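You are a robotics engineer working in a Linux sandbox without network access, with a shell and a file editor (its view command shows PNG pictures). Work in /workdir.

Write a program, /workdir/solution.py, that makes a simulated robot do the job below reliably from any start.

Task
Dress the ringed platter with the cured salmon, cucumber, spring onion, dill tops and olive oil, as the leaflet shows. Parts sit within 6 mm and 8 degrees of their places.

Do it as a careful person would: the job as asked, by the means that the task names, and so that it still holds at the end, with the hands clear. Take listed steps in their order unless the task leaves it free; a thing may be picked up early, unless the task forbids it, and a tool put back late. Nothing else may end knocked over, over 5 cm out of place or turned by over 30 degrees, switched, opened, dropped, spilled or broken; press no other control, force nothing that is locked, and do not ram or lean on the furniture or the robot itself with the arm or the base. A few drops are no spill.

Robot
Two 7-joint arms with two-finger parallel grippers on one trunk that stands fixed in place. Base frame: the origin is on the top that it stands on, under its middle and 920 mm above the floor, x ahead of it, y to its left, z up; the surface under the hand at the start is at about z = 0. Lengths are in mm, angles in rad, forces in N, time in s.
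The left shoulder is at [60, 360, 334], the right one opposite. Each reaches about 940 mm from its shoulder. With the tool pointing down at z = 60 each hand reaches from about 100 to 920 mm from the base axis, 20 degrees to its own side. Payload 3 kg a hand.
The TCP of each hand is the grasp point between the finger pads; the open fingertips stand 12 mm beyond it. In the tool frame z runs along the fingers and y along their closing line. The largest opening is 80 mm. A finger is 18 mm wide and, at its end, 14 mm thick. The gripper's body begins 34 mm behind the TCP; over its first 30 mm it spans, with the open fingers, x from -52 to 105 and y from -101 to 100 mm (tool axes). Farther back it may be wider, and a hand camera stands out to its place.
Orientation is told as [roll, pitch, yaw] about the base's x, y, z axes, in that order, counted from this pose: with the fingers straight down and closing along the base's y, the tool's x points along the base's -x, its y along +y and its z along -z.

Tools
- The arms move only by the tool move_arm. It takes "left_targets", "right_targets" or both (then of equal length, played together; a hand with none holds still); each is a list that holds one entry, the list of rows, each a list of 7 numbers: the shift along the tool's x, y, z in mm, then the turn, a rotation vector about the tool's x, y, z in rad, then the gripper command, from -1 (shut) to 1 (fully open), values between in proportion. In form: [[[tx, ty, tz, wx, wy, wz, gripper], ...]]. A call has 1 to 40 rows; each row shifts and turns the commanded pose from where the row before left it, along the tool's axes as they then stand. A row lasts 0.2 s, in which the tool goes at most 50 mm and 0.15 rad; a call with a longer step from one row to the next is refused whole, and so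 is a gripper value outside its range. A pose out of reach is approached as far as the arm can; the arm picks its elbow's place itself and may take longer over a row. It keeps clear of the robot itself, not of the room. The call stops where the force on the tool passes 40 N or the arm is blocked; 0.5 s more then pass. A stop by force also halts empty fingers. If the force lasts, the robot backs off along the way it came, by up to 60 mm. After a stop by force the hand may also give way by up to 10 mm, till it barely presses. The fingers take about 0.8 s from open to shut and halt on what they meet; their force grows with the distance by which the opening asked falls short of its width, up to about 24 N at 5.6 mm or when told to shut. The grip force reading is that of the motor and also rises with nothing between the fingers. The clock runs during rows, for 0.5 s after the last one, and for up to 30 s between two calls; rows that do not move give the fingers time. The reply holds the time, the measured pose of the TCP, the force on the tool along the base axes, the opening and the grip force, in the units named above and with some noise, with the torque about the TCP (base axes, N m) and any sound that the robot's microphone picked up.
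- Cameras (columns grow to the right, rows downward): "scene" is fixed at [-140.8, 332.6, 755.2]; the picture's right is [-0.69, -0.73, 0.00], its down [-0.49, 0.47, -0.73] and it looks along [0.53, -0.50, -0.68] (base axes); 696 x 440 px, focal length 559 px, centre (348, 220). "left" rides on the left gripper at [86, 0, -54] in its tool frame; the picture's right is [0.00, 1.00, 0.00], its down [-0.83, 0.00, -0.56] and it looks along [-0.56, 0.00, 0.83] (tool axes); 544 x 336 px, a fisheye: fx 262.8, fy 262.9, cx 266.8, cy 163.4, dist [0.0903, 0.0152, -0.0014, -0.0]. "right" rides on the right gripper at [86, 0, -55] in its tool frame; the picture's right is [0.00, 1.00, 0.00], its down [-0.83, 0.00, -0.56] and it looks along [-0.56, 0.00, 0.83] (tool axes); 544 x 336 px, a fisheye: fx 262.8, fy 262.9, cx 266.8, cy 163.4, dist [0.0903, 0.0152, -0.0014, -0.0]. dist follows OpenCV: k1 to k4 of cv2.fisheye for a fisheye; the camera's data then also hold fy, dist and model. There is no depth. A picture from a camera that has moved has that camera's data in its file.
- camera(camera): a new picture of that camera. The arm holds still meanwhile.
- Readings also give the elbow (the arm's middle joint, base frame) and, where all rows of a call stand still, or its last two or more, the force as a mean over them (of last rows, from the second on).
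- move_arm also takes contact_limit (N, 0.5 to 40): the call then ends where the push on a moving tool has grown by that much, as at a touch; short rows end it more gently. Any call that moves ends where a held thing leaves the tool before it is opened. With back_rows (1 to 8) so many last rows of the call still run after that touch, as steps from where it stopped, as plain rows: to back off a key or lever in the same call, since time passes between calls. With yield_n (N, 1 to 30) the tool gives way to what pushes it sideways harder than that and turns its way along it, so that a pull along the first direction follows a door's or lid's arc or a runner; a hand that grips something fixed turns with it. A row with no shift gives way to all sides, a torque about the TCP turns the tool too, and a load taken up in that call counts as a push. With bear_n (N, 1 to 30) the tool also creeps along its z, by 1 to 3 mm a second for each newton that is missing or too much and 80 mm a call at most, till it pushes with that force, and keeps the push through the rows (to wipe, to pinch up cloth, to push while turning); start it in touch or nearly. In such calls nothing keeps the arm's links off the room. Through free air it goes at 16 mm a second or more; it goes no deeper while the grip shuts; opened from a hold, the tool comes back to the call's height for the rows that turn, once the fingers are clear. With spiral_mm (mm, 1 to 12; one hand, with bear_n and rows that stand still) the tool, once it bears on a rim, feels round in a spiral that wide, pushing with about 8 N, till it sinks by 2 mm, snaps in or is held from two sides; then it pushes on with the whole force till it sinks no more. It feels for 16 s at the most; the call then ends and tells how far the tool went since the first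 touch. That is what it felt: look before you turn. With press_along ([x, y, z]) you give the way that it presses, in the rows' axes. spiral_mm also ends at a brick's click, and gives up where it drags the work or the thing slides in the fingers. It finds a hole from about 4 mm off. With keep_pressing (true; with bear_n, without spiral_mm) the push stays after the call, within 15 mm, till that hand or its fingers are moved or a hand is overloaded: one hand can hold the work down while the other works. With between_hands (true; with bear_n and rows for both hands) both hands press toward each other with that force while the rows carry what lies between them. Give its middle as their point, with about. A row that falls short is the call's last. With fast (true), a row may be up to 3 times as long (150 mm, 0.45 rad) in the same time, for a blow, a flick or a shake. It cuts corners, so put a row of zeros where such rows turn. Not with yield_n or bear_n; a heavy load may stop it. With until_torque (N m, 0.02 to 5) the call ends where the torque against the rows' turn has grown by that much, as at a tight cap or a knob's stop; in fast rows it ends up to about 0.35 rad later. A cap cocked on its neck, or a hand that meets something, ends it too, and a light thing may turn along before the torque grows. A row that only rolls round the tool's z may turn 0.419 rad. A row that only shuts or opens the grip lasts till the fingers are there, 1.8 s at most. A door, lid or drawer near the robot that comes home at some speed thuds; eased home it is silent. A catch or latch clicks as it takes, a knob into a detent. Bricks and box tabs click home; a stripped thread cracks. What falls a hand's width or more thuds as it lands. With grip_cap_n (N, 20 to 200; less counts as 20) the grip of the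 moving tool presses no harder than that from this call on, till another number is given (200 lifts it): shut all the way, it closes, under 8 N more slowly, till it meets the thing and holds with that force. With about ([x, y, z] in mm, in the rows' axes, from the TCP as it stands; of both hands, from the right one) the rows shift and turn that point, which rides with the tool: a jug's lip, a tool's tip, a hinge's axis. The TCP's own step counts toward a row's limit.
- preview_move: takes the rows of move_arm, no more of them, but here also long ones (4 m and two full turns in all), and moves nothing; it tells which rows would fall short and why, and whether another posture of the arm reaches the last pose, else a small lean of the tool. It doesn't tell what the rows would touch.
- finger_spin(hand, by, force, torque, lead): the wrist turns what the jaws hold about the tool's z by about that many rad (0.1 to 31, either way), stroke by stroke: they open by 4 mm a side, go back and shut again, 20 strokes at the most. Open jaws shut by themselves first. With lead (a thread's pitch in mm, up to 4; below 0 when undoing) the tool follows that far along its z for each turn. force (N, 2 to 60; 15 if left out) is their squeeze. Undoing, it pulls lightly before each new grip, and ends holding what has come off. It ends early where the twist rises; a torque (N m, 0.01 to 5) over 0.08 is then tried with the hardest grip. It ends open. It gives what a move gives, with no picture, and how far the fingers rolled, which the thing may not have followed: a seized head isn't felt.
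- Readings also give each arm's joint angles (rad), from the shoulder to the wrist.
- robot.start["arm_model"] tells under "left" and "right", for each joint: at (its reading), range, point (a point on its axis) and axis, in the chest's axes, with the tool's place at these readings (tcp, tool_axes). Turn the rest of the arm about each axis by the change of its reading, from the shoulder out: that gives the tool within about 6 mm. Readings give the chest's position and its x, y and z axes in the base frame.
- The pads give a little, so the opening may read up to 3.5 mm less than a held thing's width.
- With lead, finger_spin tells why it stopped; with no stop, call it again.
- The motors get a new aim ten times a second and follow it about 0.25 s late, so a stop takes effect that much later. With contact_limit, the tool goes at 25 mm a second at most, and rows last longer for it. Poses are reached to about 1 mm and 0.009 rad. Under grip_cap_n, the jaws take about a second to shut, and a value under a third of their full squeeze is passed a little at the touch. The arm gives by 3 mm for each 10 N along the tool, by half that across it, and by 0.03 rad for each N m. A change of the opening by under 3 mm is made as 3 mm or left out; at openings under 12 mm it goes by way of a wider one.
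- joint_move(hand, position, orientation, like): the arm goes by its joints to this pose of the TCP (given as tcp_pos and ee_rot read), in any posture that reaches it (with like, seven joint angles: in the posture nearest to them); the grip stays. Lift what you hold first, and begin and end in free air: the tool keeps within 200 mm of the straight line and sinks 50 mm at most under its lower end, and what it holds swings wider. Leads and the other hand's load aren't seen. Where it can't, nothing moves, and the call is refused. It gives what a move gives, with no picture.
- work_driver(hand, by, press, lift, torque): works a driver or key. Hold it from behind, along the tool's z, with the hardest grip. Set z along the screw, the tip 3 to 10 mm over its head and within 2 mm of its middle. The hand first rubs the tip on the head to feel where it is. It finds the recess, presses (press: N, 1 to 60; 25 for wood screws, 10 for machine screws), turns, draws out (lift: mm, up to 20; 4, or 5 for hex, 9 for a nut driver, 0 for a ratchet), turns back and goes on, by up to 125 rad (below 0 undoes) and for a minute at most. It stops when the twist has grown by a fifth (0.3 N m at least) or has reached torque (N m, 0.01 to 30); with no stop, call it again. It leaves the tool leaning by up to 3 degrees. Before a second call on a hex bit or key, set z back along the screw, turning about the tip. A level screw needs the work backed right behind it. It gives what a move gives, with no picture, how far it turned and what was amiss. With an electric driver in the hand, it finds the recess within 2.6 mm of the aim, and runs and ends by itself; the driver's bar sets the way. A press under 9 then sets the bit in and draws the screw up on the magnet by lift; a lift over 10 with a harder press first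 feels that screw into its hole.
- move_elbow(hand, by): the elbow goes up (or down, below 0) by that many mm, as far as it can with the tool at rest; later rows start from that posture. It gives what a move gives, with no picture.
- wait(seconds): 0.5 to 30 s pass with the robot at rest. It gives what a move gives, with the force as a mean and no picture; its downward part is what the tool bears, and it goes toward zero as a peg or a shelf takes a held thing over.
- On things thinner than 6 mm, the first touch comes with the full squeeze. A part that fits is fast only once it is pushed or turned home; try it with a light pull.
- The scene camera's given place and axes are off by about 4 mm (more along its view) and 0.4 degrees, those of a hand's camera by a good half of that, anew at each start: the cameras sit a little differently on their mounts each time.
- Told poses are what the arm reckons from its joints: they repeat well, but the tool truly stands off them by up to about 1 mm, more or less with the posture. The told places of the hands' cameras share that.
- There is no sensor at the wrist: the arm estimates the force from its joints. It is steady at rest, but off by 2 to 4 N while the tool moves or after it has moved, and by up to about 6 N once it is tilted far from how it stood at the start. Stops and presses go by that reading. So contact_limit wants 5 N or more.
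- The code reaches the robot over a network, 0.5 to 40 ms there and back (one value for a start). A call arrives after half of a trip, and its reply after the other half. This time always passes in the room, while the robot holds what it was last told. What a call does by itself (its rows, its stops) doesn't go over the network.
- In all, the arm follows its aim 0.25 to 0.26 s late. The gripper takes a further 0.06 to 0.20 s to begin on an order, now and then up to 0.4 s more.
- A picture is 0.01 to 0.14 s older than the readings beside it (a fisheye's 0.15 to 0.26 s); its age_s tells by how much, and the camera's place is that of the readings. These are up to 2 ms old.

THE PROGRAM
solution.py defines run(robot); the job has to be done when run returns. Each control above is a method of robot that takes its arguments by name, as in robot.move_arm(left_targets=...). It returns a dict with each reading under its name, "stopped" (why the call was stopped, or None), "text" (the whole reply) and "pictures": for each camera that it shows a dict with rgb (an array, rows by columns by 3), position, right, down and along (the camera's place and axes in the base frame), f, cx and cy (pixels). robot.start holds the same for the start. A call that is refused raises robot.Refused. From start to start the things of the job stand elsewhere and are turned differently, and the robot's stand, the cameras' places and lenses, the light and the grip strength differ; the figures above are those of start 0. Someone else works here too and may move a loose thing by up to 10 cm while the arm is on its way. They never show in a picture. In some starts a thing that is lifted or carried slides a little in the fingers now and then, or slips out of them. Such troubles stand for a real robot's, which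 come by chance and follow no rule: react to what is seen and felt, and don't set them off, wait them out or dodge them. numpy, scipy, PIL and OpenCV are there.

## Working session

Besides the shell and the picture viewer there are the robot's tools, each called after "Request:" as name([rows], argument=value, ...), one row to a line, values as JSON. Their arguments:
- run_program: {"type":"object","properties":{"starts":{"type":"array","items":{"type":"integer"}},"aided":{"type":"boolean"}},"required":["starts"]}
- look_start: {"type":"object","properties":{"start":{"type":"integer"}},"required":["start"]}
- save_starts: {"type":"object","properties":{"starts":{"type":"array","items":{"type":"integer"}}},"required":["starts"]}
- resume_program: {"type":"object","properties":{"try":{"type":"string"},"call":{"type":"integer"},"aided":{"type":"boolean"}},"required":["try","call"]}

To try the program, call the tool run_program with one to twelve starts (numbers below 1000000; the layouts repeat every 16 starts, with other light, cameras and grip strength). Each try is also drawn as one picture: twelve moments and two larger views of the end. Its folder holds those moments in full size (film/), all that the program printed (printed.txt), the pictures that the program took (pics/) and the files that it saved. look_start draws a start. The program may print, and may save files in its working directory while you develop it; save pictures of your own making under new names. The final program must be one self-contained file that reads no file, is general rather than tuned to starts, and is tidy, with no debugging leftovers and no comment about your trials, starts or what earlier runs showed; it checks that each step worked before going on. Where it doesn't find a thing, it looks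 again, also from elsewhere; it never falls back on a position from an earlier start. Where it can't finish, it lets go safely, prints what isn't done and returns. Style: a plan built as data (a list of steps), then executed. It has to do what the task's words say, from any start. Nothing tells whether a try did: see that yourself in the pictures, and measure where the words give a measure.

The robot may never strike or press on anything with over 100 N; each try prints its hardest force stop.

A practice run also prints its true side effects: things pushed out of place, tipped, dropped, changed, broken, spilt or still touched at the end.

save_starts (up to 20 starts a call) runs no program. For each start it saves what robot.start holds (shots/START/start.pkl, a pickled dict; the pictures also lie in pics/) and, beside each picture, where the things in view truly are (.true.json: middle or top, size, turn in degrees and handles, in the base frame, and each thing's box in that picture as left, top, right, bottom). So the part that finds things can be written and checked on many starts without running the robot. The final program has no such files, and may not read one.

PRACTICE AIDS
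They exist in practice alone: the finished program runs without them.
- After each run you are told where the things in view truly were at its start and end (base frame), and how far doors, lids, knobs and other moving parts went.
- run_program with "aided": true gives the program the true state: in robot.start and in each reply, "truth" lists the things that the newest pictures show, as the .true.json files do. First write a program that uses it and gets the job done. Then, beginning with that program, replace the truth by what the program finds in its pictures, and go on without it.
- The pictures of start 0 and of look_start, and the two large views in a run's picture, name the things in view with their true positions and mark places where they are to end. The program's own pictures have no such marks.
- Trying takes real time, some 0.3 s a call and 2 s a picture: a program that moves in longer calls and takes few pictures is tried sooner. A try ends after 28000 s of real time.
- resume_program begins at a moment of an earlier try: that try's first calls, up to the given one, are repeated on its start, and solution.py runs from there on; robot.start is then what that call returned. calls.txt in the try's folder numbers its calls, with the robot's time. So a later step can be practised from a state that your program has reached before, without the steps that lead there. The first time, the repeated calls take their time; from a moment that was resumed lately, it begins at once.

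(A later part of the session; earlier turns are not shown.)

```bash
cd /workdir/dev; cat src/60_arm.py
```

```text
# ---------------------------------------------------------------- moving an arm

BODY_MARGIN = 33.0    # what the robot keeps between its own links
ROOM_MARGIN = 18.0    # kept from the things on the counter while travelling
TRAVEL_FLOOR = 50.0   # nothing travels lower than this
TOUCH_FORCE, GRIP_CAP = 6.0, 20.0
JOINT_WEIGHTS = np.array([1.0, 1.0, 1.0, 1.0, 0.7, 0.7, 0.45])
EASY_POSTURE = np.array([0, -0.3, 0, 2.3, 0, 1.1, 0])


def spill_room(tools, load):
    """By how many more degrees the load may tilt in each tool pose."""
    if load is None or load.kind is not OIL:
        return np.full(tools.shape[:-2], 180.0)
    return 9 - angle_between(tools[..., :3, :3] @ load.axis, UP) / DEG


class Arm:
    """One arm of the robot: its readings, its moves and the checks before them."""

    def __init__(self, robot, side, scene):
        self.robot, self.side, self.scene = robot, side, scene
        self.other = None
        self.load = None   # the part in the fingers, in the tool frame
        self.opening = 80.0       # the opening that frees that part
        self.error = np.zeros(3)  # how far the tool was last seen to stand off its reading
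        self.shunned = []  # tool poses at which a grasp went wrong
        self.claimed = []  # postures that the other arm has to leave free
        start = robot.start
        self.chain = Chain(start["arm_model"][side], np.array(start["chest position"]))
        scene.columns.append(self.chain.shoulder[:2])
        self.read(start)
        self.asked_gap = min(self.gap, 80.0)
        self.lens = Lens(start["pictures"][side])
        self.mount = inverse(self.tool) @ camera_pose(start["pictures"][side])
        self.fixtures = np.vstack([MAST, [*start["pictures"]["scene"]["position"], 25]])
        self.parked = EASY_POSTURE + [0, -0.25, 0, 0, 0, 0.25, 0]
        self.parked[0] = 0.8 * self.chain.signs[0] * np.sign(self.chain.shoulder[1])
        self.random = np.random.default_rng(0)

    def read(self, reply):
        turned = Rotation.from_euler("xyz", reply[f"{self.side}_ee_rot"]).as_matrix()
        self.tool = pose(reply[f"{self.side}_tcp_pos"], turned @ DOWNWARD)
        self.q = np.array(reply[f"{self.side}_joint angles"])
        self.gap = reply[f"{self.side}_finger_gap"]
        self.grip_force = reply[f"{self.side}_grip_force"]
        return reply

    # -- checks

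    def other_balls(self, *postures):
        """The bulk of the rest of the robot, with the other arm in all of the postures."""
        chain = self.other.chain
        return np.vstack([np.c_[chain.balls(q), chain.radii] for q in postures] + [self.fixtures])

    def body_gap(self, q, *other_postures):
        """The least gap between this arm and the rest of the robot, for each posture."""
        chain, rest = self.chain, self.other_balls(*other_postures)
        balls = chain.balls(q)
        moving = chain.owner >= 2
        return np.minimum(chain.own_gap(balls),
                          ball_gap(balls[..., moving, :], chain.radii[moving],
                                   rest[:, :3], rest[:, 3]))

    def column_gap(self, tools):
        hand = self.chain.hand
        return (self.scene.column_distance(carried(tools, hand[:, :3])) - hand[:, 3]).min(-1)

    def link_gap(self, q):
        """The least gap between the links behind the hand and the things on the counter."""
        links = (self.chain.owner >= 3) & (self.chain.owner <= 7)
        gaps = self.scene.distance(self.chain.balls(q)[..., links, :]) - self.chain.radii[links]
        return gaps.min(-1)

    def hand_gaps(self, tools, opening, but=()):
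        """The least gaps of the fingers and of the hand's body, for each tool pose."""
        hand = self.chain.hand
        fingers = self.scene.distance(carried(tools, finger_points(opening)), but)
        body = self.scene.distance(carried(tools, hand[:, :3]), but) - hand[:, 3]
        return fingers.min(-1), body.min(-1)

    def fits_at(self, tool):
        """Whether the wrist and the hand's body are clear in a tool pose near the present one."""
        wrist = (self.chain.owner >= 5) & (self.chain.owner <= 7)
        balls = carried(tool @ inverse(self.tool), self.chain.balls(self.q)[wrist])
        gaps = self.scene.distance(balls) - self.chain.radii[wrist]
        return min(gaps.min(), self.hand_gaps(tool, self.opening)[1]) > 0

    def travel_room(self, tools, load, but=()):
        """By how much the hand and its load exceed the room that they need to travel."""
        fingers = beads([((0, -46, 0), (0, 46, 0), 13)])
        balls = np.vstack([self.chain.hand, fingers] + ([load.balls()] if load else []))
        points = carried(tools, balls[:, :3])
        room = np.minimum(self.scene.distance(points, but) - ROOM_MARGIN,
                          points[..., 2] - TRAVEL_FLOOR)
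        return (room - balls[:, 3]).min(-1)

    def headroom(self):
        """How far the hand can sink before it or its load meets something."""
        drops = np.arange(0.0, 600.0)
        balls = np.vstack([self.chain.hand, self.load.balls()])
        tools = shifted(self.tool, -drops[:, None] * UP)
        gaps = (self.scene.distance(carried(tools, balls[:, :3])) - balls[:, 3]).min(-1)
        return drops[np.argmax(np.minimum(gaps, self.hand_gaps(tools, self.opening)[0]) < 2)]

    def slack(self, q):
        """By how much each posture exceeds all margins for travelling."""
        tools = self.chain.tool_pose(q)
        return np.stack([self.body_gap(q, self.other.q, *self.other.claimed) - BODY_MARGIN,
                         self.link_gap(q) - ROOM_MARGIN, self.travel_room(tools, self.load),
                         spill_room(tools, self.load)], -1)

    def ranked_postures(self, tools, costs, near):
        """Postures for the tool poses, the handiest first, in batches of (postures, numbers)."""
        for best in batches(np.argsort(costs)[:min(1000, np.isfinite(costs).sum())], 250):
            q, index = self.chain.postures(tools[best])
            way = norm((q - near) * JOINT_WEIGHTS)
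            strain = 0.5 * np.abs(q[:, 2]) + 0.25 * np.abs(q[:, 4])
            strain += 3 * np.maximum(0.35 - self.chain.leeway(q), 0)
            for batch in batches(np.argsort(costs[best[index]] + 0.5 * way + strain)[:4000], 40):
                yield q[batch], best[index[batch]]

    # -- travelling by the joints

    def route(self, goal):
        """Postures that lead to the goal by straight joint moves, or None."""
        floor = np.minimum(self.slack(np.array([self.q, goal])).min(0) - 2, -2)

        def passable(a, b):
            q = np.linspace(a, b, 3 + int(norm((b - a) * JOINT_WEIGHTS) / 0.04))
            path = self.chain.tool_pose(q)[:, :3, 3]
            stray = norm(path - np.linspace(path[0], path[-1], len(path))).max()
            sink = min(path[0, 2], path[-1, 2]) - path[:, 2].min()
            return stray < 150 and sink < 30 and (self.slack(q) > floor).all()

        if passable(self.q, goal):
            return [goal]
        ends = np.array([self.q, goal])
        outward = unit((self.chain.tool_pose(ends)[:, :3, 3] - self.chain.shoulder) * [1, 1, 0])
        nodes = [ends, EASY_POSTURE[None]]
        for shift in (UP * 120, UP * 60 + outward * 120):
            raised = self.chain.follow(ends, shift, 3)[0][:, 1:]
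            nodes.append(np.linspace(raised[0], raised[1], 5).reshape(-1, 7))
        nodes = np.vstack(nodes)
        spread = self.random.uniform(0.05, 0.5, (400, 1)) * self.random.normal(size=(400, 7))
        extra = np.vstack([nodes[2:], self.level_postures(ends),
                           nodes[self.random.integers(len(nodes), size=400)] + spread])
        extra = extra[self.chain.leeway(extra) > 0.08]
        nodes = np.vstack([ends] + [q[(self.slack(q) > 0).all(-1)] for q in batches(extra, 30)])
        lengths = norm((nodes[:, None] - nodes) * JOINT_WEIGHTS)
        costs = lengths + 0.15 * lengths ** 2 + 0.3
        costs[0, 1] = costs[1, 0] = np.inf
        checked = set()
        for _ in range(400):
            total, before = dijkstra(costs, indices=0, return_predecessors=True)
            if np.isinf(total[1]):
                break
            path = [1]
            while path[0] != 0:
                path.insert(0, before[path[0]])
            for a, b in zip(path, path[1:]):
                if (a, b) not in checked and not passable(nodes[a], nodes[b]):
                    costs[a, b] = costs[b, a] = np.inf
                    break
                checked.add((a, b))
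            else:
                return list(nodes[path[1:]])
        return None

    def level_postures(self, ends):
        """Postures above the way between two others, with the tool tilted as at its end."""
        between = ends[0] + self.random.uniform(size=(40, 1)) * (ends[1] - ends[0])
        tools, upward = self.chain.tool_pose(between), self.chain.tool_pose(ends[1])[2, :3]
        level = [swing(rotation @ upward, UP) @ rotation for rotation in tools[:, :3, :3]]
        spins = turn(UP, self.random.uniform(-1.45, 1.45, 40) ** 3)
        places = tools[:, :3, 3] + self.random.uniform((0, -40, 10), (90, 40, 80), (40, 3))
        q, index = self.chain.postures(pose(places, spins @ level))
        return q[np.argsort(norm((q - between[index]) * JOINT_WEIGHTS))[:160:2]]

    def joint_move(self, q, halvings=3):
        """Go to the posture in one move, or in shorter ones where the robot refuses that."""
        tool = self.chain.tool_pose(q)
        angles = Rotation.from_matrix(tool[:3, :3] @ DOWNWARD).as_euler("xyz")
        try:
            reply = self.robot.joint_move(hand=self.side, position=tool[:3, 3].tolist(),
                                          orientation=angles.tolist(), like=q.tolist())
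        except self.robot.Refused as refusal:
            if not halvings:
                raise Setback(f"the {self.side} arm refused a move: {refusal}") from None
            self.joint_move((self.q + q) / 2, halvings - 1)
            self.joint_move(q, halvings - 1)
        else:
            stopped = self.read(reply)["stopped"]
            if "left the tool" in str(stopped) and halvings and self.load and self.has_grip():
                self.joint_move(q, halvings - 1)
            elif stopped:
                raise Setback(f"the {self.side} arm {stopped}")

    def travel(self, goal):
        route = self.route(goal)
        if route is None:
            raise Setback(f"no clear way for the {self.side} arm")
        for q in route:
            self.joint_move(q)

    def travel_to_any(self, tools, costs):
        """Go to the handiest of the tool poses that is clear, and return its number."""
        setback, tries = Setback(f"no clear posture for the {self.side} arm"), 0
        roomy = (self.travel_room(tools, self.load) > 4) & (self.column_gap(tools) > BODY_MARGIN)
        hand, rest = self.chain.hand[::2], self.other_balls(self.other.q, *self.other.claimed)
        for batch in batches(np.flatnonzero(roomy), 200):
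            gaps = ball_gap(carried(tools[batch], hand[:, :3]), hand[:, 3], rest[:, :3], rest[:, 3])
            roomy[batch] = gaps > BODY_MARGIN + 6
        for q, index in self.ranked_postures(tools, np.where(roomy, costs, np.inf), self.q):
            clear = np.flatnonzero((self.slack(q) > 4).all(-1))
            if len(clear):
                try:
                    self.travel(q[clear[0]])
                    return index[clear[0]]
                except Setback as reason:
                    setback, tries = reason, tries + 1
                    if tries == 3:
                        break
        raise setback

    def park(self):
        """Go high up to the arm's own side, unless it is there."""
        if np.abs(self.q - self.parked).max() > 0.2:
            self.travel(self.parked)

    def take_the_floor(self):
        """Get the other arm out of the way."""
        try:
            self.other.park()
        except Setback:
            self.park()
            self.other.park()

    # -- straight moves and the grip

    def rows(self, target):
        """Rows for a straight move from where the tool is."""
        change = inverse(self.tool) @ target
        spin = rotation_vector(change[:3, :3])
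        count = int(np.clip(np.ceil(max(norm(change[:3, 3]) / 5, norm(spin) / 0.05)), 1, 40))
        return [[*(rotation_matrix(-spin * k / count) @ change[:3, 3] / count).tolist(),
                 *(spin / count).tolist(), self.asked_gap / 40 - 1] for k in range(count)]

    def play(self, rows, **options):
        return self.read(self.robot.move_arm(**{f"{self.side}_targets": [rows]}, **options))

    def move(self, target):
        """Go straight to the target, unless a touch stops the tool twice at the same place.

        Returns by how much the tool stays short of it.
        """
        short = np.inf
        for _ in range(5):
            stopped = self.play(self.rows(target), contact_limit=TOUCH_FORCE)["stopped"]
            before, short = short, norm((target - self.tool)[:3, 3])
            if short < (1.5 if stopped else 0.4) or short > before - 1.5:
                break
        return short

    def rest(self):
        self.read(self.robot.wait(seconds=0.5))

    def set_gap(self, gap):
        self.asked_gap = float(np.clip(gap, 0, 80))
        self.play([[0, 0, 0, 0, 0, 0, self.asked_gap / 40 - 1]], grip_cap_n=GRIP_CAP)

    def squeeze(self, holds):
        """Close on a part, each time a little further, till the fingers hold it."""
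        width, bite, least, step = holds.pinch
        gap = width - bite
        for _ in range(40):
            self.set_gap(gap)
            if self.grip_force > least:
                self.asked_gap = min(gap, self.gap + 0.8)
                return
            gap = min(gap - step, self.gap - 0.7)
            if gap < width / 2:
                break
            self.set_gap(min(holds.opening, gap + 11))
        self.set_gap(holds.opening)
        raise Setback("the fingers found nothing to hold")

    def has_grip(self):
        """Whether the load is felt in the fingers, or at least seen there."""
        if self.grip_force < 1:
            self.rest()
        return (self.grip_force > 0.6
                or not is_gone(self.load.moved(self.tool), [self.look()], self.scene))

    def check_grip(self):
        if not self.has_grip():
            raise Setback("it has slipped out of the fingers")

    # -- looking

    def look(self):
        self.rest()
        picture = self.robot.camera(camera=self.side)["pictures"][self.side]
        own = self.chain.owner <= 5
        bodies = np.vstack([np.c_[self.chain.balls(self.q), self.chain.radii][own],
                            self.other_balls(self.other.q)])
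        return View(picture, self.lens, self.tool, self.gap, bodies)

    def look_down(self, eye, bearing):
        """A picture straight down from `eye`, its long side about along the bearing."""
        options = [(side + off, lean) for side in (-90, 90) for off in (-30, 0, 30)
                   for lean in (38, 25)]
        rotations = np.array([attitude(bearing + yaw * DEG, lean * DEG) for yaw, lean in options])
        costs = np.array([abs(abs(yaw) - 90) / 20 - lean / 10 for yaw, lean in options])
        self.travel_to_any(pose(eye - rotations @ self.mount[:3, 3], rotations), costs)
        return self.look()

    def look_at(self, target, distance, slant, unlike=(), toward=()):
        self.go_to_see(target, distance, slant, unlike, toward)
        return self.look()

    def go_to_see(self, target, distance, slant, unlike, toward):
        """Aim the camera at the target from about that far, and about `slant` off the vertical.

        It looks from another side than the views in `unlike`, and by preference from
        one of the sides in `toward`.
        """
        options = [(heading(side * DEG), step) for side in range(0, 360, 20) for step in range(7)]
        sides, steps = (np.array(column) for column in zip(*options))
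        slants = np.interp(steps, (0, 4), (slant, max(slant, 58 * DEG)))[:, None]
        lines = np.sin(slants) * sides + np.cos(slants) * UP
        eyes = target + lines * (distance * (1 + 0.12 * steps))[:, None]
        costs = 1.2 * steps
        if len(toward):
            costs += 4 * np.min([angle_between(sides, side) for side in toward], 0) ** 2
        for view in unlike:
            costs += 9 * np.maximum(1.3 * slant - angle_between(lines, view.eye - target), 0)
        sight = np.linspace(target + 60 * lines, eyes, 16, axis=1)
        costs += 20 * (self.scene.column_distance(sight).min(-1) < 25)
        hand = self.other.chain.hand
        for tool in self.other.chain.tool_pose(np.array([self.other.q, *self.other.claimed[1:]])):
            costs += 3 * ramp(ball_gap(sight, 0, carried(tool, hand[:, :3]), hand[:, 3]), 12, 2)
        if self.scene.leaflet is not None:
            costs += 20 * (self.scene.leaflet_distance(sight).min(-1) < 10)
            aimed_at = [part for part in self.scene.parts if norm(part.middle - target) < 20]
            near = target + circle(12, -3, 6)
            costs += [4 * self.scene.hides(near, eye, aimed_at).mean() for eye in eyes]
        turns = [(attitude(yaw * DEG, lean * DEG), abs(lean) / 80)
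                 for yaw in range(0, 360, 20) for lean in range(-48, 49, 16)]
        rotations = np.array([rotation for rotation, _ in turns])
        tools = pose(eyes[:, None] - rotations @ self.mount[:3, 3], rotations)
        spot = self.lens.project(carried(inverse(tools @ self.mount), target[None])[..., 0, :])
        off = norm((spot - self.lens.centre - (0, 5)) / (190, 85))
        costs = costs[:, None] + [cost for _, cost in turns] + off ** 2
        self.travel_to_any(tools[off < 1], costs[off < 1])
```

```bash
cd /workdir/dev; cat src/85_cook.py
```

```text
# ---------------------------------------------------------------- dressing the platter

# A part of this kind goes on that ring (None: the middle one), into that part, at that height.
Step = namedtuple("Step", "kind ring into level")
CUP_RINGS, CURL_RINGS = (0, 2, 4), (1, 3, 5)
CUP_FLOOR = PLATTER_FLOOR + 9.0
PLAN = [
    Step(OIL, None, None, PLATTER_FLOOR),
    *(Step(CUP, ring, None, PLATTER_FLOOR) for ring in CUP_RINGS),
    *(Step(CURL, ring, None, PLATTER_FLOOR) for ring in CURL_RINGS),
    *(Step(SALMON, ring, CUP, CUP_FLOOR) for ring in CUP_RINGS),
    *(Step(ONION, ring, CURL, PLATTER_FLOOR) for ring in CURL_RINGS),
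    *(Step(DILL, ring, SALMON, CUP_FLOOR) for ring in CUP_RINGS),
]
ATTEMPTS = 9
HOVER = 7.0   # how far above its receiver a part waits to be lined up
PLACE_TOLERANCE, TILT_TOLERANCE = 6.0, 8 * DEG
# A dill top that is let go in the middle of its hole falls askew, so its stem is laid along the
# hole's wall on its heavy side, foot first. The roll is set off the other way to make up for that.
DILL_OFFSET, SALMON_OFFSET = 3.3, 3.5
LOW_HOVER = 2.0     # how far above the floor these two are moved aside
GENTLE_STEP = 3.05  # the least step by which the fingers open


def describe(step):
    ring = "the middle ring" if step.ring is None else f"ring {step.ring + 1}"
    return f"the {step.kind.name} on {ring}"


class Cook:
    """Carries out the steps of a plan."""

    def __init__(self, robot, plan):
        self.scene = Scene()
        self.arms = right, left = [Arm(robot, side, self.scene) for side in ("right", "left")]
        right.other, left.other = left, right
        self.lookout = Lookout(self.arms, self.scene)
        self.attempts = dict.fromkeys(plan, 0)
        self.misfit = None  # a part that has just been seen to sit badly in its place

    def carry_out(self):
        self.lookout.survey()
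        while due := self.due_steps():
            self.attempt(due[0])
            if not self.due_steps():
                self.lookout.look_over_platter()

    def due_steps(self):
        return [step for step, attempts in self.attempts.items()
                if attempts < ATTEMPTS and not self.is_done(step)
                and (step.into is None or self.receiver(step))]

    def is_done(self, step):
        return any(part.step == step for part in self.scene.parts)

    def receiver(self, step):
        return next((part for part in self.scene.parts
                     if part.step and part.step[:2] == (step.into, step.ring)), None)

    def place(self, step):
        """Where the leaflet wants the foot of the step's part."""
        offset = 0 if step.ring is None else RING_CIRCLE * heading(step.ring * np.pi / 3)
        return carried(self.scene.platter, (offset + step.level * UP)[None])[0]

    def seat(self, step):
        """Where the foot has to go to enter its receiver."""
        receiver = self.receiver(step)
        if receiver is None:
            return Seat(self.place(step), RING_TOP - step.level)
        top = receiver.at(receiver.kind.height)
        foot = np.r_[top[:2], step.level]
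        inward = unit(self.place(step) - foot - self.scene.platter[:3, 0])
        return Seat(foot, top[2] - step.level, inward if step.kind is DILL else None)

    def fulfils(self, part, step):
        off = part.middle - self.place(step) - part.kind.height / 2 * UP
        return norm(off[:2]) < PLACE_TOLERANCE - 0.5 and off[2] < 3 and part.tilt < TILT_TOLERANCE

    def can_seat(self, arm, step):
        return (arm.load.kind is step.kind
                and find_delivery(arm, arm.q, arm.load, arm.opening, self.seat(step)) is not None)

    def attempt(self, step):
        self.attempts[step] += 1
        if any(arm.load and not self.can_seat(arm, step) for arm in self.arms):
            self.empty_hands()
        try:
            holder = next((arm for arm in self.arms if arm.load), None) or self.fetch(step)
            if holder:
                self.deliver(holder, step)
        except Setback as setback:
            print(f"{describe(step)}: {setback}")
            self.notice_losses(step)
            if self.attempts[step] % 3 == 0:
                self.empty_hands()

    def fetch(self, step):
        """Get a part for the step into a hand that can seat it, and return that arm.

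        Returns None if a part turns out to sit in the step's place already.
        """
        seat = self.seat(step)
        near = seat.foot
        for _ in range(4):
            part, self.misfit = self.misfit, None
            if part is None or part.kind is not step.kind:
                part = self.lookout.find(step.kind, near)
            if self.fulfils(part, step):
                part.step = step
                return None
            self.scene.leaflet_margin = LEAFLET_MARGIN if part.failures < 2 else 0.0
            part.failures += 1
            part.belly = unit(part.axis * part.axis[2] - UP)
            grasp = plan_grasp(self.arms, part, seat)
            self.take(part, grasp)
            if grasp.goal is seat:
                return grasp.arm
            near = self.put_down(grasp.arm, grasp.goal).middle
        raise Setback("it does not come to lie handy")

    def take(self, part, grasp):
        arm, scene, name = grasp.arm, self.scene, part.kind.name
        arm.take_the_floor()
        arm.shunned.append(grasp.approach.tool)  # unless it works out
        arm.travel(grasp.approach.posture)
        view, top = arm.look(), arm.tool
        seen, agreement = fit(part, [view], scene, LEVEL, [part])
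        shift = (seen.middle - part.middle) * (agreement > FAIR_AGREEMENT)
        if part.kind.slender:  # one view tells its place only across the line of sight
            across = unit(np.cross(part.axis, view.eye - part.middle) * [1, 1, 0])
            shift = across * (shift @ across)
        if is_gone(part, [view], scene) or norm(shift) > 5:
            raise Setback(f"the {name} is not where it was")
        target = shifted(grasp.approach.tool, shift)
        try:
            arm.set_gap(grasp.holds.opening)
            arm.move(shifted(target, unit(grasp.approach.way) * (part.kind.radius + 15)))
            if arm.move(target) > 2:
                raise Setback(f"the fingers met something on their way to the {name}")
            arm.squeeze(grasp.holds)
        except Setback:
            arm.move(top)
            raise
        arm.load = centred(part.moved(inverse(shifted(arm.tool, -shift))))
        arm.opening = grasp.holds.opening
        scene.parts.remove(part)
        arm.move(top)
        arm.check_grip()
        arm.shunned.pop()

    def bring(self, arm, goal):
        """Carry the load to the free point above the goal."""
        delivery = find_delivery(arm, arm.q, arm.load, arm.opening, goal)
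        if delivery is None:
            raise Setback(f"the {arm.side} hand cannot set its part down as it holds it")
        arm.take_the_floor()
        arm.travel(delivery.posture)
        arm.check_grip()
        return delivery

    def let_go(self, arm, way):
        """Open the fingers, draw back, and enter the part in the scene."""
        part, arm.load = arm.load.moved(arm.tool), None
        self.scene.parts.append(part)
        while part.kind is DILL and arm.asked_gap < arm.opening - 2 * GENTLE_STEP:
            arm.set_gap(arm.asked_gap + GENTLE_STEP)
            arm.rest()
        arm.set_gap(arm.opening)
        arm.move(shifted(arm.tool, way))
        arm.set_gap(80)
        return part

    def put_down(self, arm, goal):
        delivery = self.bring(arm, goal)
        arm.move(delivery.tool)
        return self.let_go(arm, delivery.way)

    def deliver(self, arm, step):
        """Seat the load, with the other hand's camera watching, and check the result."""
        seat = self.seat(step)
        delivery = self.bring(arm, seat)
        watchers = self.post_watcher(arm, delivery, seat.foot + (seat.depth + 10) * UP)
        try:
            self.insert(arm, step, delivery.tool, watchers)
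        except Setback:
            arm.move(shifted(delivery.tool, delivery.way))
            raise
        self.verify(self.let_go(arm, delivery.way), step, watchers)

    def post_watcher(self, arm, delivery, point):
        """Aim the other hand's camera at the point, from its own side. Returns who can see it."""
        watcher, watchers = arm.other, [arm]
        side = unit((watcher.chain.shoulder - point) * [1, 1, 0])
        across = arm.tool[:3, 1] * np.sign(arm.tool[:3, 1] @ side)
        near_by = (watcher.tool[:3, 3] - point) * [1, 1, 0]
        arm.claimed = arm.chain.follow(arm.q[None], -delivery.way, 2)[0][0]
        for distance, slant, toward in ((240, 60, side + 0.7 * across), (280, 45, side),
                                        (380, 50, near_by)):
            with suppress(Setback):
                watcher.go_to_see(point, distance, slant * DEG, (), [toward])
                watchers.append(watcher)
                break
        arm.claimed = []
        return watchers

    def insert(self, arm, step, planned, watchers):
        """Line the load up just above its receiver, and lower it in."""
        height = (self.seat(step).depth + HOVER) * UP
        for _ in range(4):
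            target = self.line_up(arm, step, planned, watchers)
            change = inverse(planned) @ target
            if (norm(change[:3, 3]) > 15 or norm(rotation_vector(change[:3, :3])) > 14 * DEG
                    or not arm.fits_at(target)):
                raise Setback("it has shifted in the fingers")
            correction = norm((shifted(target, height) - arm.tool)[:3, 3])
            arm.move(shifted(target, height))
            if correction < 2.5:
                break
        if step.kind.slender:
            foot = arm.load.foot
            arm.move(shifted(target, height - 2 * HOVER * UP))
            self.measure_load(arm, self.lookout.platter_views(watchers))
            if norm(arm.load.foot - foot) > 5:
                raise Setback("it has missed the hole")
        if step.kind in (SALMON, DILL):
            self.lower(arm, shifted(target, LOW_HOVER * UP))
        if step.kind is SALMON:
            place = self.place(step) + SALMON_OFFSET * self.scene.platter[:3, 0]
            target = shifted(target, place - self.seat(step).foot)
            arm.move(shifted(target, LOW_HOVER * UP))
        if step.kind is DILL:
            self.stand_against_wall(arm, target, self.seat(step).foot)
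        else:
            self.lower(arm, target)

    def lower(self, arm, target):
        short = arm.move(target)
        arm.check_grip()
        if short > 2.5:
            raise Setback(f"it stopped {short:.0f} mm above its seat")

    def stand_against_wall(self, arm, centred_tool, foot):
        """Slide a dill top's foot to the wall of its hole, plant it, and let the head follow."""
        side = turn(UP, 30 * DEG) @ arm.load.moved(centred_tool).belly
        foot_first = pose(foot + DILL_OFFSET * side, turn(unit(np.cross(side, UP)), DEG))
        target = foot_first @ pose(-foot) @ centred_tool
        for shift in (LOW_HOVER * UP, -1.5 * UP, side - 1.5 * UP):
            arm.move(shifted(target, shift))
        arm.check_grip()

    def line_up(self, arm, step, planned, watchers):
        """Measure the load and its receiver; return the tool pose near `planned` that seats it."""
        arm.check_grip()
        views = self.lookout.platter_views(watchers)
        held, receiver = self.measure_load(arm, views), self.receiver(step)
        with_load = replace(self.scene, parts=self.scene.parts + [held])
        if receiver and is_gone(receiver, views, with_load):
            receiver.step = None
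            raise Setback(f"the {receiver.kind.name} is not where it was")
        if step.kind is DILL:
            seen, agreement = fit(receiver, views, with_load, LEVEL, [receiver])
            if agreement > FAIR_AGREEMENT:
                receiver.foot = (receiver.foot + seen.foot) / 2
        foot = self.seat(step).foot + 0.7 * UP
        rotation = swing(planned[:3, :3] @ arm.load.axis, UP) @ planned[:3, :3]
        return pose(foot - rotation @ arm.load.foot - arm.error, rotation)

    def measure_load(self, arm, views):
        """Bring up to date how the part sits in the fingers; it may have slid or swung there."""
        tool = shifted(arm.tool, arm.error)
        guess = arm.load.moved(tool)
        precise = guess.kind.slender and len(views) > 1
        held, agreement = found = fit(guess, views, self.scene, HELD if precise else SLID)
        if agreement < 0.3 or not precise and norm(held.middle - guess.middle) < 2.5:
            held = guess
        if agreement < (0.6 if precise else 0.3) and guess.kind is not OIL:
            swings = pose(rotation=turn(np.eye(3)[1], np.arange(-60, 61, 15) * DEG))
            fits = [fit(arm.load.moved(frame), views, self.scene, ROUGH) for frame in tool @ swings]
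            counts = [agreeing_edges(*entry, views, self.scene) * (entry[1] > 0.6) for entry in fits]
            if max(counts) > agreeing_edges(*found, views, self.scene) + 35:
                held = fits[np.argmax(counts)][0]
        arm.load = held.moved(inverse(tool))
        return held

    def verify(self, part, step, watchers):
        """Count the step as done if the part is seen to sit in its place."""
        views = self.lookout.platter_views(watchers)
        if not (measure_seated(part, views, self.scene) and self.fulfils(part, step)):
            views = self.lookout.views_round(part.middle)
            seen = measure_seated(part, views, self.scene)
            if not (seen and self.fulfils(part, step)):
                if step.into:
                    measure_seated(self.receiver(step), views, self.scene)
                self.misfit = part if seen else None
                raise Setback("it does not sit in its place")
        part.step = step

    def notice_losses(self, step):
        """Look for any part that has left the fingers, and for the platter if it has moved."""
        if self.lookout.platter_lost:
            self.lookout.find_platter_again()
        for arm in self.arms:
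            if arm.load and not arm.has_grip():
                fallen, arm.load = arm.load.moved(arm.tool), None
                arm.set_gap(80)
                with suppress(Setback):
                    if not self.has_fallen_into_place(step):
                        self.lookout.search_round(fallen.middle)

    def has_fallen_into_place(self, step):
        part = Part(step.kind, self.seat(step).foot, UP, step=step)
        views = self.lookout.views_round(part.middle)
        if measure_seated(part, views, self.scene) and self.fulfils(part, step):
            self.scene.parts.append(part)
        return self.is_done(step)

    def empty_hands(self):
        """Set down what the hands hold: on a free spot, or else right where they are."""
        for arm in self.arms:
            for standing in (True, False):
                if arm.load and not (standing and arm.load.kind.slender):
                    with suppress(Setback):
                        self.put_down(arm, Stopover(free_spots(arm, arm.load), standing))
            if arm.load:
                way = arm.headroom() * UP
                arm.move(shifted(arm.tool, -way))
                self.let_go(arm, way)

    def step_back(self):
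        self.empty_hands()
        for arm in self.arms:
            with suppress(Setback):
                arm.take_the_floor()


def run(robot):
    cook = Cook(robot, PLAN)
    try:
        cook.carry_out()
    except Setback as setback:
        print(f"Stopping: {setback}")
    cook.step_back()
    for step in PLAN:
        if not cook.is_done(step):
            print(f"Not done: {describe(step)}")
```

```bash
cd /workdir/dev; cat src/70_grasp.py src/80_lookout.py
```

```text
# ---------------------------------------------------------------- choosing a grasp

FINGER_MARGIN, HAND_MARGIN = 1.0, 4.0

# A tool pose, the posture at the free point above it, and the way from that pose to that point.
Approach = namedtuple("Approach", "tool posture way cost")
# Tool poses in a part's frame with their costs, how to close on it, and the opening that passes it.
Holds = namedtuple("Holds", "frames costs pinch opening")
# How a hand takes a part, and for which goal.
Grasp = namedtuple("Grasp", "arm approach holds goal cost")


def side_holds(kind, span, pinch, spare, pitches, offsets):
    """Holds that close across a part's axis, between the two heights of `span`."""
    low, high = span
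    pitch, height, offset = (grid.ravel() for grid in np.meshgrid(
        np.array(pitches) * DEG, np.arange(high + 6, low + 4, -2.7), offsets))
    frames = pose(np.c_[offset, 0 * offset, height], attitude(0, pitch))
    x, _, z = np.moveaxis(carried(inverse(frames), UP * np.arange(low, high + 1)[:, None]), -1, 0)
    contact = ((np.abs(x) < 8) & (z > -7.5) & (z < 10)).sum(-1)
    costs = 3 * ramp(contact, 15, 0) + np.abs(offset) / 5
    if kind.slender:
        costs += np.abs(height - (low + high) / 2) / 6
    hand = beads(HAND_CAPSULES)
    room = Part(kind, np.zeros(3), UP).distance(carried(frames, hand[:, :3])) - hand[:, 3]
    keep = (contact >= 6) & (room.min(-1) > 5)
    return Holds(frames[keep], costs[keep], pinch, pinch.width + spare)


def seating_holds(kind):
    """Holds that leave a part's lower end free and in sight."""
    if kind.slender:
        return side_holds(kind, kind.handle, kind.pinch, 14.0, range(-54, 19, 6), range(-4, 5, 2))
    return side_holds(kind, kind.handle, kind.pinch, 10.0, range(-60, 61, 6), range(-8, 9, 4))


def handle_holds(kind):
    return side_holds(kind, kind.handle, kind.pinch, 10.0, range(-90, 91, 6), range(-8, 9, 4))


def head_holds(part):
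    """Holds that close level on the bushy head of a lying part, also askew to its stem."""
    kind = part.kind
    middle = pose(np.mean(kind.handle) * UP - UP)
    options = [(side * part.tilt, skew * DEG, lean * DEG, short) for side in (-1, 1)
               for skew in np.r_[-54:-19:8, 0, 22:55:8] for lean in range(-48, 49, 8)
               for short in (0, 2, 4, 6)]
    frames = [middle @ pose(rotation=attitude(0, pitch) @ DOWNWARD @ attitude(skew, lean))
              @ pose(-short * UP) for pitch, skew, lean, short in options]
    costs = [2 * skew ** 2 + 3 * skew ** 8 + (short / 4) ** 2 for _, skew, _, short in options]
    pinch = kind.pinch._replace(width=kind.pinch.width + 2)
    return Holds(np.array(frames), np.array(costs), pinch, pinch.width + 5)


def stem_holds(kind):
    """Holds on the bare stem of a slender part."""
    height, radius = kind.outline[-1]
    return side_holds(kind, (height - 22, height), Pinch(2 * radius, 0.6, 1.2, 0.2), 7.0,
                      np.r_[-114:-41:12, 42:115:12], np.r_[-9.5:-3:1.5, 0, 3.5:10:1.5])


def end_holds(kind):
    """Holds that close on the two ends of a round part."""
    axes = np.array([[0, 1, 0], [0, 0, 1], [1, 0, 0.0]]).T
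    shifts = np.array([(-short, aside, kind.height / 2 - 0.5)
                       for short in range(0, 13, 3) for aside in range(-9, 10, 3)])
    frames = np.concatenate([pose(shifts, axes), pose(shifts, axes @ turn(UP, np.pi))])
    pinch = kind.pinch._replace(width=kind.height + 1)
    return Holds(frames, 2 + norm(frames[:, :2, 3]) / 7, pinch, kind.height + 10.0)


def centred(load):
    """A part in the tool frame, as the closing fingers have pushed it between them."""
    height = np.clip((4 * UP - load.foot) @ load.axis, 0, load.kind.height)
    if abs(load.axis[1]) > 0.9:
        height = load.kind.height / 2
    return replace(load, foot=load.foot - load.at(height) * [0, 1, 0])


def clearance_costs(arm, tools, opening, but):
    """A cost for the narrowness round each tool pose; infinite where the hand does not fit."""
    costs = np.full(len(tools), np.inf)
    lowest = carried(tools, finger_points(opening))[..., 2].min(-1)
    fits = np.flatnonzero(lowest > FINGER_MARGIN)
    fits = fits[arm.column_gap(tools[fits]) > BODY_MARGIN - 3]
    if len(fits):
        fingers, body = arm.hand_gaps(tools[fits], opening, but)
        costs[fits] = np.where((fingers > FINGER_MARGIN) & (body > HAND_MARGIN),
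                               1.2 * ramp(fingers, 4, 1) + 0.8 * ramp(body, 16, 4), np.inf)
    return costs


def find_approach(arm, tools, costs, opening, load_of, but, start=None):
    """The cheapest of the tool poses that the arm can reach in a straight move, or None.

    If the arm is to bring the load along, `start` is the posture that it comes from.
    """
    for q, index in arm.ranked_postures(tools, costs, EASY_POSTURE if start is None else start):
        free = (arm.body_gap(q, arm.other.parked) > BODY_MARGIN) & (arm.link_gap(q) > 8)
        if start is not None:
            room = spill_room(arm.chain.tool_pose(np.linspace(start, q, 5)), load_of(tools[0]))
            free &= room.min(0) > np.minimum(room[0], 0) - 1
        for posture, k in list(zip(q[free], index[free]))[::4]:
            tool, load = tools[k], load_of(tools[k])
            rise = unit(UP - tool[2, 1] * tool[:3, 1])
            for way in [rise] + [-tool[:3, 2]] * int(arm.column_gap(tool) < 80):
                lengths = np.arange(55, 140, 10)
                room = arm.travel_room(shifted(tool, way * lengths[:, None]), load, but)
                way = way * lengths[np.argmax(room > 0)]
                (track,), (good,) = arm.chain.follow(posture[None], way, 5)
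                passing = shifted(tool, way * np.array([0.1, 0.25, 0.5, 0.75])[:, None])
                if (good and room.max() > 0
                        and arm.body_gap(track, arm.other.parked).min() > BODY_MARGIN
                        and np.isfinite(clearance_costs(arm, passing, opening, but)).all()):
                    strain = 3 * max(0.35 - arm.chain.leeway(track).min(), 0)
                    return Approach(tool, track[-1], way, costs[k] + strain)
    return None


@dataclass
class Seat:
    """A goal: the part stands upright with its foot at a point, so deep in what receives it."""
    foot: np.ndarray
    depth: float
    facing: np.ndarray = None  # where its heavy side should be
    cost = 0.0

    def tools(self, arm, load, count=36):
        """Tool poses that bring the load there, and the cost of each.

        Those are cheap in which the two hands' cameras can look at it across each other.
        """
        upright = swing(DOWNWARD @ load.axis, UP) @ DOWNWARD
        rotations = turn(UP, np.arange(count) * 2 * np.pi / count) @ upright
        tools = pose(self.foot - rotations @ load.foot, rotations)
        watched_from = unit((arm.other.chain.shoulder - self.foot) * [1, 1, 0])
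        crossing = np.abs(rotations[:, :, 1] @ watched_from)
        in_the_way = ramp(-rotations[:, :, 2] @ watched_from, 0.1, 0.6)
        costs = lean_costs(tools) + 1.5 * ramp(crossing, 0.85, 0.3) + 3 * in_the_way
        if self.facing is not None:
            costs += 8 * ramp(rotations @ load.belly @ self.facing, 0.75, -1)
        return tools, costs


@dataclass
class Stopover:
    """A goal: the part stands or lies on a free spot, from where it is easier to take."""
    spots: np.ndarray
    standing: bool
    cost = 5.0

    def tools(self, arm, load, count=12):
        kind = load.kind
        leans = np.arange(-42, 43, 3) * DEG
        tilts = angle_between(attitude(0, leans) @ load.axis, UP)
        resting = 0 if self.standing else (78 if kind is DILL else 90) * DEG
        fall = np.abs(tilts - resting)
        costs = np.where(fall < 22 * DEG, (fall / (12 * DEG)) ** 2 + (leans / 0.7) ** 2, np.inf)
        best = np.argsort(costs)[:4]
        rotations = attitude(np.arange(count)[:, None] * 2 * np.pi / count, leans[best])
        corners = np.vstack([circle(radius, height, 16)
                             for height, radius in kind.outline + kind.crown])
        corners = carried(pose(rotation=rotations) @ load.frame, corners)
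        under = (rotations @ load.middle) * [1, 1, 0] + (corners[..., 2:].min(-2) - 0.7) * UP
        spots = self.spots[:count // 4]
        tools = pose(spots[:, None, None] - under, rotations)
        behind = carried(tools, load.at(180)[None])[..., 0, :] * [1, 1, 0] + 150 * UP
        room = np.minimum(arm.scene.leaflet_distance(behind), (behind - arm.chain.shoulder)[..., 0])
        costs = costs[best] + 0.3 * np.arange(len(spots))[:, None, None] + 3 * ramp(room, 170, 80)
        return tools.reshape(-1, 4, 4), costs.ravel()


def free_spots(arm, part):
    """Level spots with room all round that are handy for the arm, the best first."""
    scene = arm.scene
    cells = map_points(0)[::3, ::3].reshape(-1, 3)
    cells[:, 2] = scene.support(cells)
    level = np.maximum(-map_lookup(scene.boards, cells), map_lookup(scene.bare, cells) - 10)
    room = [scene.rack_distance(cells), scene.leaflet_distance(cells)]
    room += [norm(cells[:, :2] - middle) - radius + 15 for middle, radius, _ in scene.discs()]
    room += [other.distance(cells + 15 * UP) for other in scene.parts if other is not part]
    room = np.min(room, 0)
    reach = norm((cells - arm.chain.shoulder)[:, :2])
    need = part.kind.height / 2 + 12
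    score = np.minimum(room, 100) + np.minimum(level, need + 15) - np.abs(reach - 430) / 6
    score[(level < need) | (room < need + 12) | (reach < 270)] = -np.inf
    score[(cells[:, 0] < arm.chain.shoulder[0] + 130) | ~scene.in_work_area(cells, 90)] = -np.inf
    spots = []
    while len(spots) < 3 and np.isfinite(score.max()):
        spots.append(cells[score.argmax()])
        score[norm(cells - spots[-1]) < 70] = -np.inf
    return np.reshape(spots, (-1, 3))


def find_delivery(arm, posture, load, opening, goal, but=()):
    """How the arm brings a load from that posture to the goal, or None."""
    tools, costs = goal.tools(arm, load)
    drops = np.repeat([0.5, 2.5, 4.5, 7], len(tools))
    tools = shifted(np.tile(tools, (4, 1, 1)), drops[:, None] * UP)
    costs = np.tile(costs, 4) + drops + clearance_costs(arm, tools, opening, but)
    return find_approach(arm, tools, costs, opening, lambda tool: load, but, posture)


def lean_costs(tools):
    return (angle_between(tools[..., :3, 2], -UP) / (45 * DEG)) ** 2


def find_grasp(arm, part, holds, goal):
    """How the arm takes the part so that it can bring it to the goal, or None."""
    level = unit(np.cross(UP, part.axis + [1e-6, 0, 0]))
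    frame = pose(part.foot, np.c_[np.cross(level, part.axis), level, part.axis])
    spins = np.r_[-60:61:5, 120:241:5] if part.tilt > 60 * DEG else np.arange(0, 360, 15)
    tools = frame @ pose(rotation=turn(UP, spins * DEG)) @ holds.frames[:, None]
    costs = holds.costs[:, None] + lean_costs(tools) + 4 * np.abs(tools[..., 2, 1])
    if part.kind is DILL and part.tilt < 60 * DEG:
        costs += 2 * (tools[..., :3, 1] @ part.belly) ** 2
    costs[angle_between(tools[..., :3, 2], -UP) > 66 * DEG] = np.inf
    for tool in arm.shunned:
        if norm(tool[:3, 3] - part.middle) < part.kind.height:
            costs += 3 * ramp(np.abs(tools[..., :3, :3] - tool[:3, :3]).max((-1, -2)), 0.5, 0.1)

    def load_of(tool):
        return part.moved(inverse(tool))

    totals, opening = np.full(costs.shape, np.inf), holds.opening
    waiting = [k for k in np.argsort(costs.min(1)) if np.isfinite(costs[k].min())]
    for _ in range(8):
        while waiting and costs[waiting[0]].min() < totals.min() + 1:
            k = waiting.pop(0)
            tried = np.isfinite(costs[k])
            taking = clearance_costs(arm, tools[k, tried], opening, [part])
            if np.isfinite(taking).any():
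                ends, end_costs = goal.tools(arm, load_of(tools[k, 0]), 12)
                giving = end_costs + clearance_costs(arm, ends, opening, [part])
                totals[k, tried] = costs[k, tried] + taking + giving.min(initial=np.inf)
        approach = find_approach(arm, tools.reshape(-1, 4, 4), totals.ravel(), opening, load_of,
                                 [part])
        if approach is None:
            totals[:] = np.inf
        elif find_delivery(arm, approach.posture, load_of(approach.tool), opening, goal, [part]):
            return Grasp(arm, approach, holds, goal, approach.cost + goal.cost)
        else:
            axes = inverse(tools[:, 0])[:, :3, :3] @ part.axis
            totals[angle_between(axes, load_of(approach.tool).axis) < 8 * DEG] = np.inf
    return None


def plan_grasp(arms, part, seat):
    """The best way to take the part: straight to its seat, or else by way of a free spot."""
    kind, best = part.kind, None
    any_side = handle_holds(kind)
    options = [(seating_holds(kind), None)]
    if kind is DILL:
        options += [(head_holds(part), False), (stem_holds(kind), False)]
    elif kind is ONION:
        options += [(any_side, False), (end_holds(kind), False)]
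    else:
        options += [(any_side, True)]
        options += [(any_side, False), (end_holds(kind), False)] * int(part.tilt > 45 * DEG)
    for holds, standing in options:
        for arm in arms:
            if best is None or best.cost > (3 if standing is None else Stopover.cost + 1):
                goal = seat if standing is None else Stopover(free_spots(arm, part), standing)
                grasp = find_grasp(arm, part, holds, goal)
                if grasp and (best is None or grasp.cost + 0.5 < best.cost):
                    best = grasp
        if best and best.goal is not seat or best and standing:
            break
    if best is None:
        raise Setback(f"no hand can take the {kind.name} where it is")
    return best
# ---------------------------------------------------------------- keeping track of the counter

SURVEY_HEIGHT, SWEEP_HEIGHT = 440.0, 290.0
# Where to look for the platter: ahead of the robot first, then farther to the sides.
SURVEY_SPOTS = [[(480, -400), (340, -280), (480, -130), (340, 20)],
                [(480, 150), (340, 280), (340, -560)]]
# Where to look for the parts, counted from the platter.
SWEEP_SPOTS = [(130, -280), (-70, -330), (-40, -200), (130, -100), (-80, -10), (130, 80),
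               (-100, 170), (170, 260), (-60, 330), (200, 370)]


class Lookout:
    """Maps the counter with the hand cameras and keeps the map up to date."""

    def __init__(self, arms, scene):
        self.arms, self.scene = arms, scene
        self.sweeps = 0
        self.platter_lost = False

    def survey(self):
        arm, scene, views = self.arms[0], self.scene, []
        arm.take_the_floor()
        for spots in SURVEY_SPOTS:
            views += self.views_down([(x, y, SURVEY_HEIGHT) for x, y in spots], 90 * DEG)
            if self.find_platter(views):
                break
        else:
            raise Setback("the ringed platter is not to be seen")
        self.sweep(views)
        scene.unknown = 0.0

    def views_down(self, eyes, bearing):
        """Pictures straight down from as many of the places as a hand can reach."""
        views = []
        for eye in eyes:
            for arm in self.arms:
                with suppress(Setback):
                    arm.take_the_floor()
                    views.append(arm.look_down(np.array(eye, float), bearing))
                    break
        return views

    def find_platter(self, views):
        """Enter the platter and the leaflet in the scene, and tell whether they were found."""
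        scene = self.scene
        for middle, _ in sorted(find_discs(views), key=lambda disc: abs(disc[1] - PLATTER_RADIUS)):
            for arm in self.arms:
                arm.lens.white = platter_white(views, middle)
            leaflet = find_leaflet(views, middle)
            if leaflet is not None:
                scene.platter, scene.leaflet, scene.unknown = pose(middle), leaflet, DILL.height
                if self.calibrate(views):
                    return True
        return False

    def calibrate(self, survey):
        """Calibrate both cameras on the disc taken for the platter; tell whether it has rings."""
        scene, views = self.scene, list(survey)
        for arm in self.arms[::-1]:
            arm.take_the_floor()
            own = []
            for distance, slant in ((270, 15), (200, 35), (200, 35), (220, 30)):
                target = scene.platter[:3, 3] + PLATTER_RIM * UP
                with suppress(Setback):
                    own.append(arm.look_at(target, distance, slant * DEG, own[1:]))
            views += own
        lenses = [arm.lens for arm in self.arms if any(view.lens is arm.lens for view in views)]
        middle, scene.platter_radius = fit_rim(views, scene.platter[:3, 3], lenses)
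        for lens in lenses:
            lens.white = platter_white([view for view in views if view.lens is lens], middle)
        for view in views:
            view.masks.clear()
        clearness, bearing = ring_pattern(views[len(survey):], middle)
        scene.platter = pose(middle, turn(UP, bearing))
        return clearness > 0.04

    def sweep(self, earlier=()):
        """Look over the whole counter, from other places each time, and map it anew."""
        scene = self.scene
        middle = scene.platter[:3, 3] + 30 * min(self.sweeps, 1) * heading(2.4 * self.sweeps)
        self.sweeps += 1
        views = self.views_down([middle + (x, y, SWEEP_HEIGHT) for x, y in SWEEP_SPOTS], 0)
        views += earlier
        scene.rack = find_rack(views, scene)
        map_surfaces(views, scene)
        self.review(views, (90, middle[1] - 370), (760, middle[1] + 440))

    def review(self, views, low, high):
        """Between two corners, forget the loose parts that are gone and enter the new ones."""
        scene = self.scene
        for part in scene.loose_parts():
            inside = (part.middle[:2] > low).all() and (part.middle[:2] < high).all()
            if inside and is_gone(part, best_views(views, part.middle), scene):
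                scene.parts.remove(part)
        find_parts(views, scene, low, high)

    def views_of(self, point, distance, slant, sides):
        """A picture of the point for each entry of `sides`, which lists the sides to prefer."""
        views = []
        right, left = self.arms
        far = norm(point - right.chain.shoulder) > norm(point - left.chain.shoulder) + 130
        for toward in sides:
            for arm in (left, right) if right.load or far and not left.load else (right, left):
                with suppress(Setback):
                    arm.take_the_floor()
                    views.append(arm.look_at(point, distance, slant, views, toward))
                    break
        if len(views) < 2:
            raise Setback("no camera gets a look at a place")
        return views

    def platter_views(self, arms):
        """A picture from each of the hands where it is, set right by the platter's rim."""
        views = [arm.look() for arm in arms]
        errors = [register(view, self.scene) for view in views]
        for arm, error in zip(arms, errors):
            arm.error = np.zeros(3) if error is None else error
        self.platter_lost = len(views) > 1 and all(error is None for error in errors)
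        if self.platter_lost:
            raise Setback("the platter is not where it was")
        return views

    def views_round(self, point, distance=200):
        """Pictures of a point on the platter from three sides, set right by its rim."""
        views = self.views_of(point, distance, 45 * DEG, [()] * 3)
        for view in views:
            register(view, self.scene)
        return views

    def find_platter_again(self):
        scene, old = self.scene, self.scene.platter
        views = self.views_of(old[:3, 3], 330, 20 * DEG, [()] * 3)
        for middle, _ in find_discs(views):
            if norm(middle - old[:3, 3]) < 150:
                scene.platter = pose(middle, turn(UP, ring_pattern(views, middle)[1]))
                self.platter_lost = False
        for part in set(scene.parts) - set(scene.loose_parts()):
            part.foot = part.moved(scene.platter @ inverse(old)).foot

    def look_over_platter(self):
        """Take back the steps whose parts are no longer on the platter."""
        views = self.views_round(self.scene.platter[:3, 3] + 30 * UP, 260)
        for part in self.scene.parts:
            if part.step and is_gone(part, views, self.scene):
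                part.step = None

    def search_round(self, point):
        views = self.views_of(point * [1, 1, 0], 240, 28 * DEG, [()] * 4)
        self.review(views, point[:2] - 150, point[:2] + 150)

    def inspect(self, part):
        """Look closely at where the part was; return the part that is there now, or None."""
        scene, middle = self.scene, part.middle
        views = self.views_of(middle, 175, 32 * DEG, [()] * 3)
        scene.parts.remove(part)
        self.review(views, middle[:2] - 125, middle[:2] + 125)
        found = min(scene.loose_parts(), key=lambda other: norm(other.middle - middle), default=None)
        if found is None or norm(found.middle - middle) > 20:
            if is_gone(part, views, scene) or not measure(part, views, scene):
                return None
            scene.parts.append(found := part)
        found.inspected, found.failures = True, part.failures
        if found.kind is SALMON and found.tilt > 60 * DEG:
            views = self.views_of(middle, 150, 55 * DEG, [[found.axis], [-found.axis]])
            turned = flat_end_down(found, views)
            found.foot, found.axis = turned.foot, turned.axis
        return found

    def inspect_lookalikes(self, kind):
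        for part in self.scene.loose_parts():
            alike = (part.kind.colour, part.kind.slender) == (kind.colour, kind.slender)
            if alike and not part.inspected and part in self.scene.parts:
                self.inspect(part)
            if self.scene.loose_parts(kind):
                return

    def find(self, kind, near):
        """A loose part of the kind, freshly measured."""
        searches = [self.sweep, lambda: self.inspect_lookalikes(kind)]
        for _ in range(10):
            loose = self.scene.loose_parts(kind)
            if loose:
                part = self.inspect(min(loose, key=lambda p: (p.failures, norm(p.middle - near))))
                if part and part.kind is kind:
                    return part
            elif searches:
                searches.pop(0)()
        for part in self.scene.loose_parts():
            part.inspected = False
        raise Setback(f"no {kind.name} is to be seen")
```

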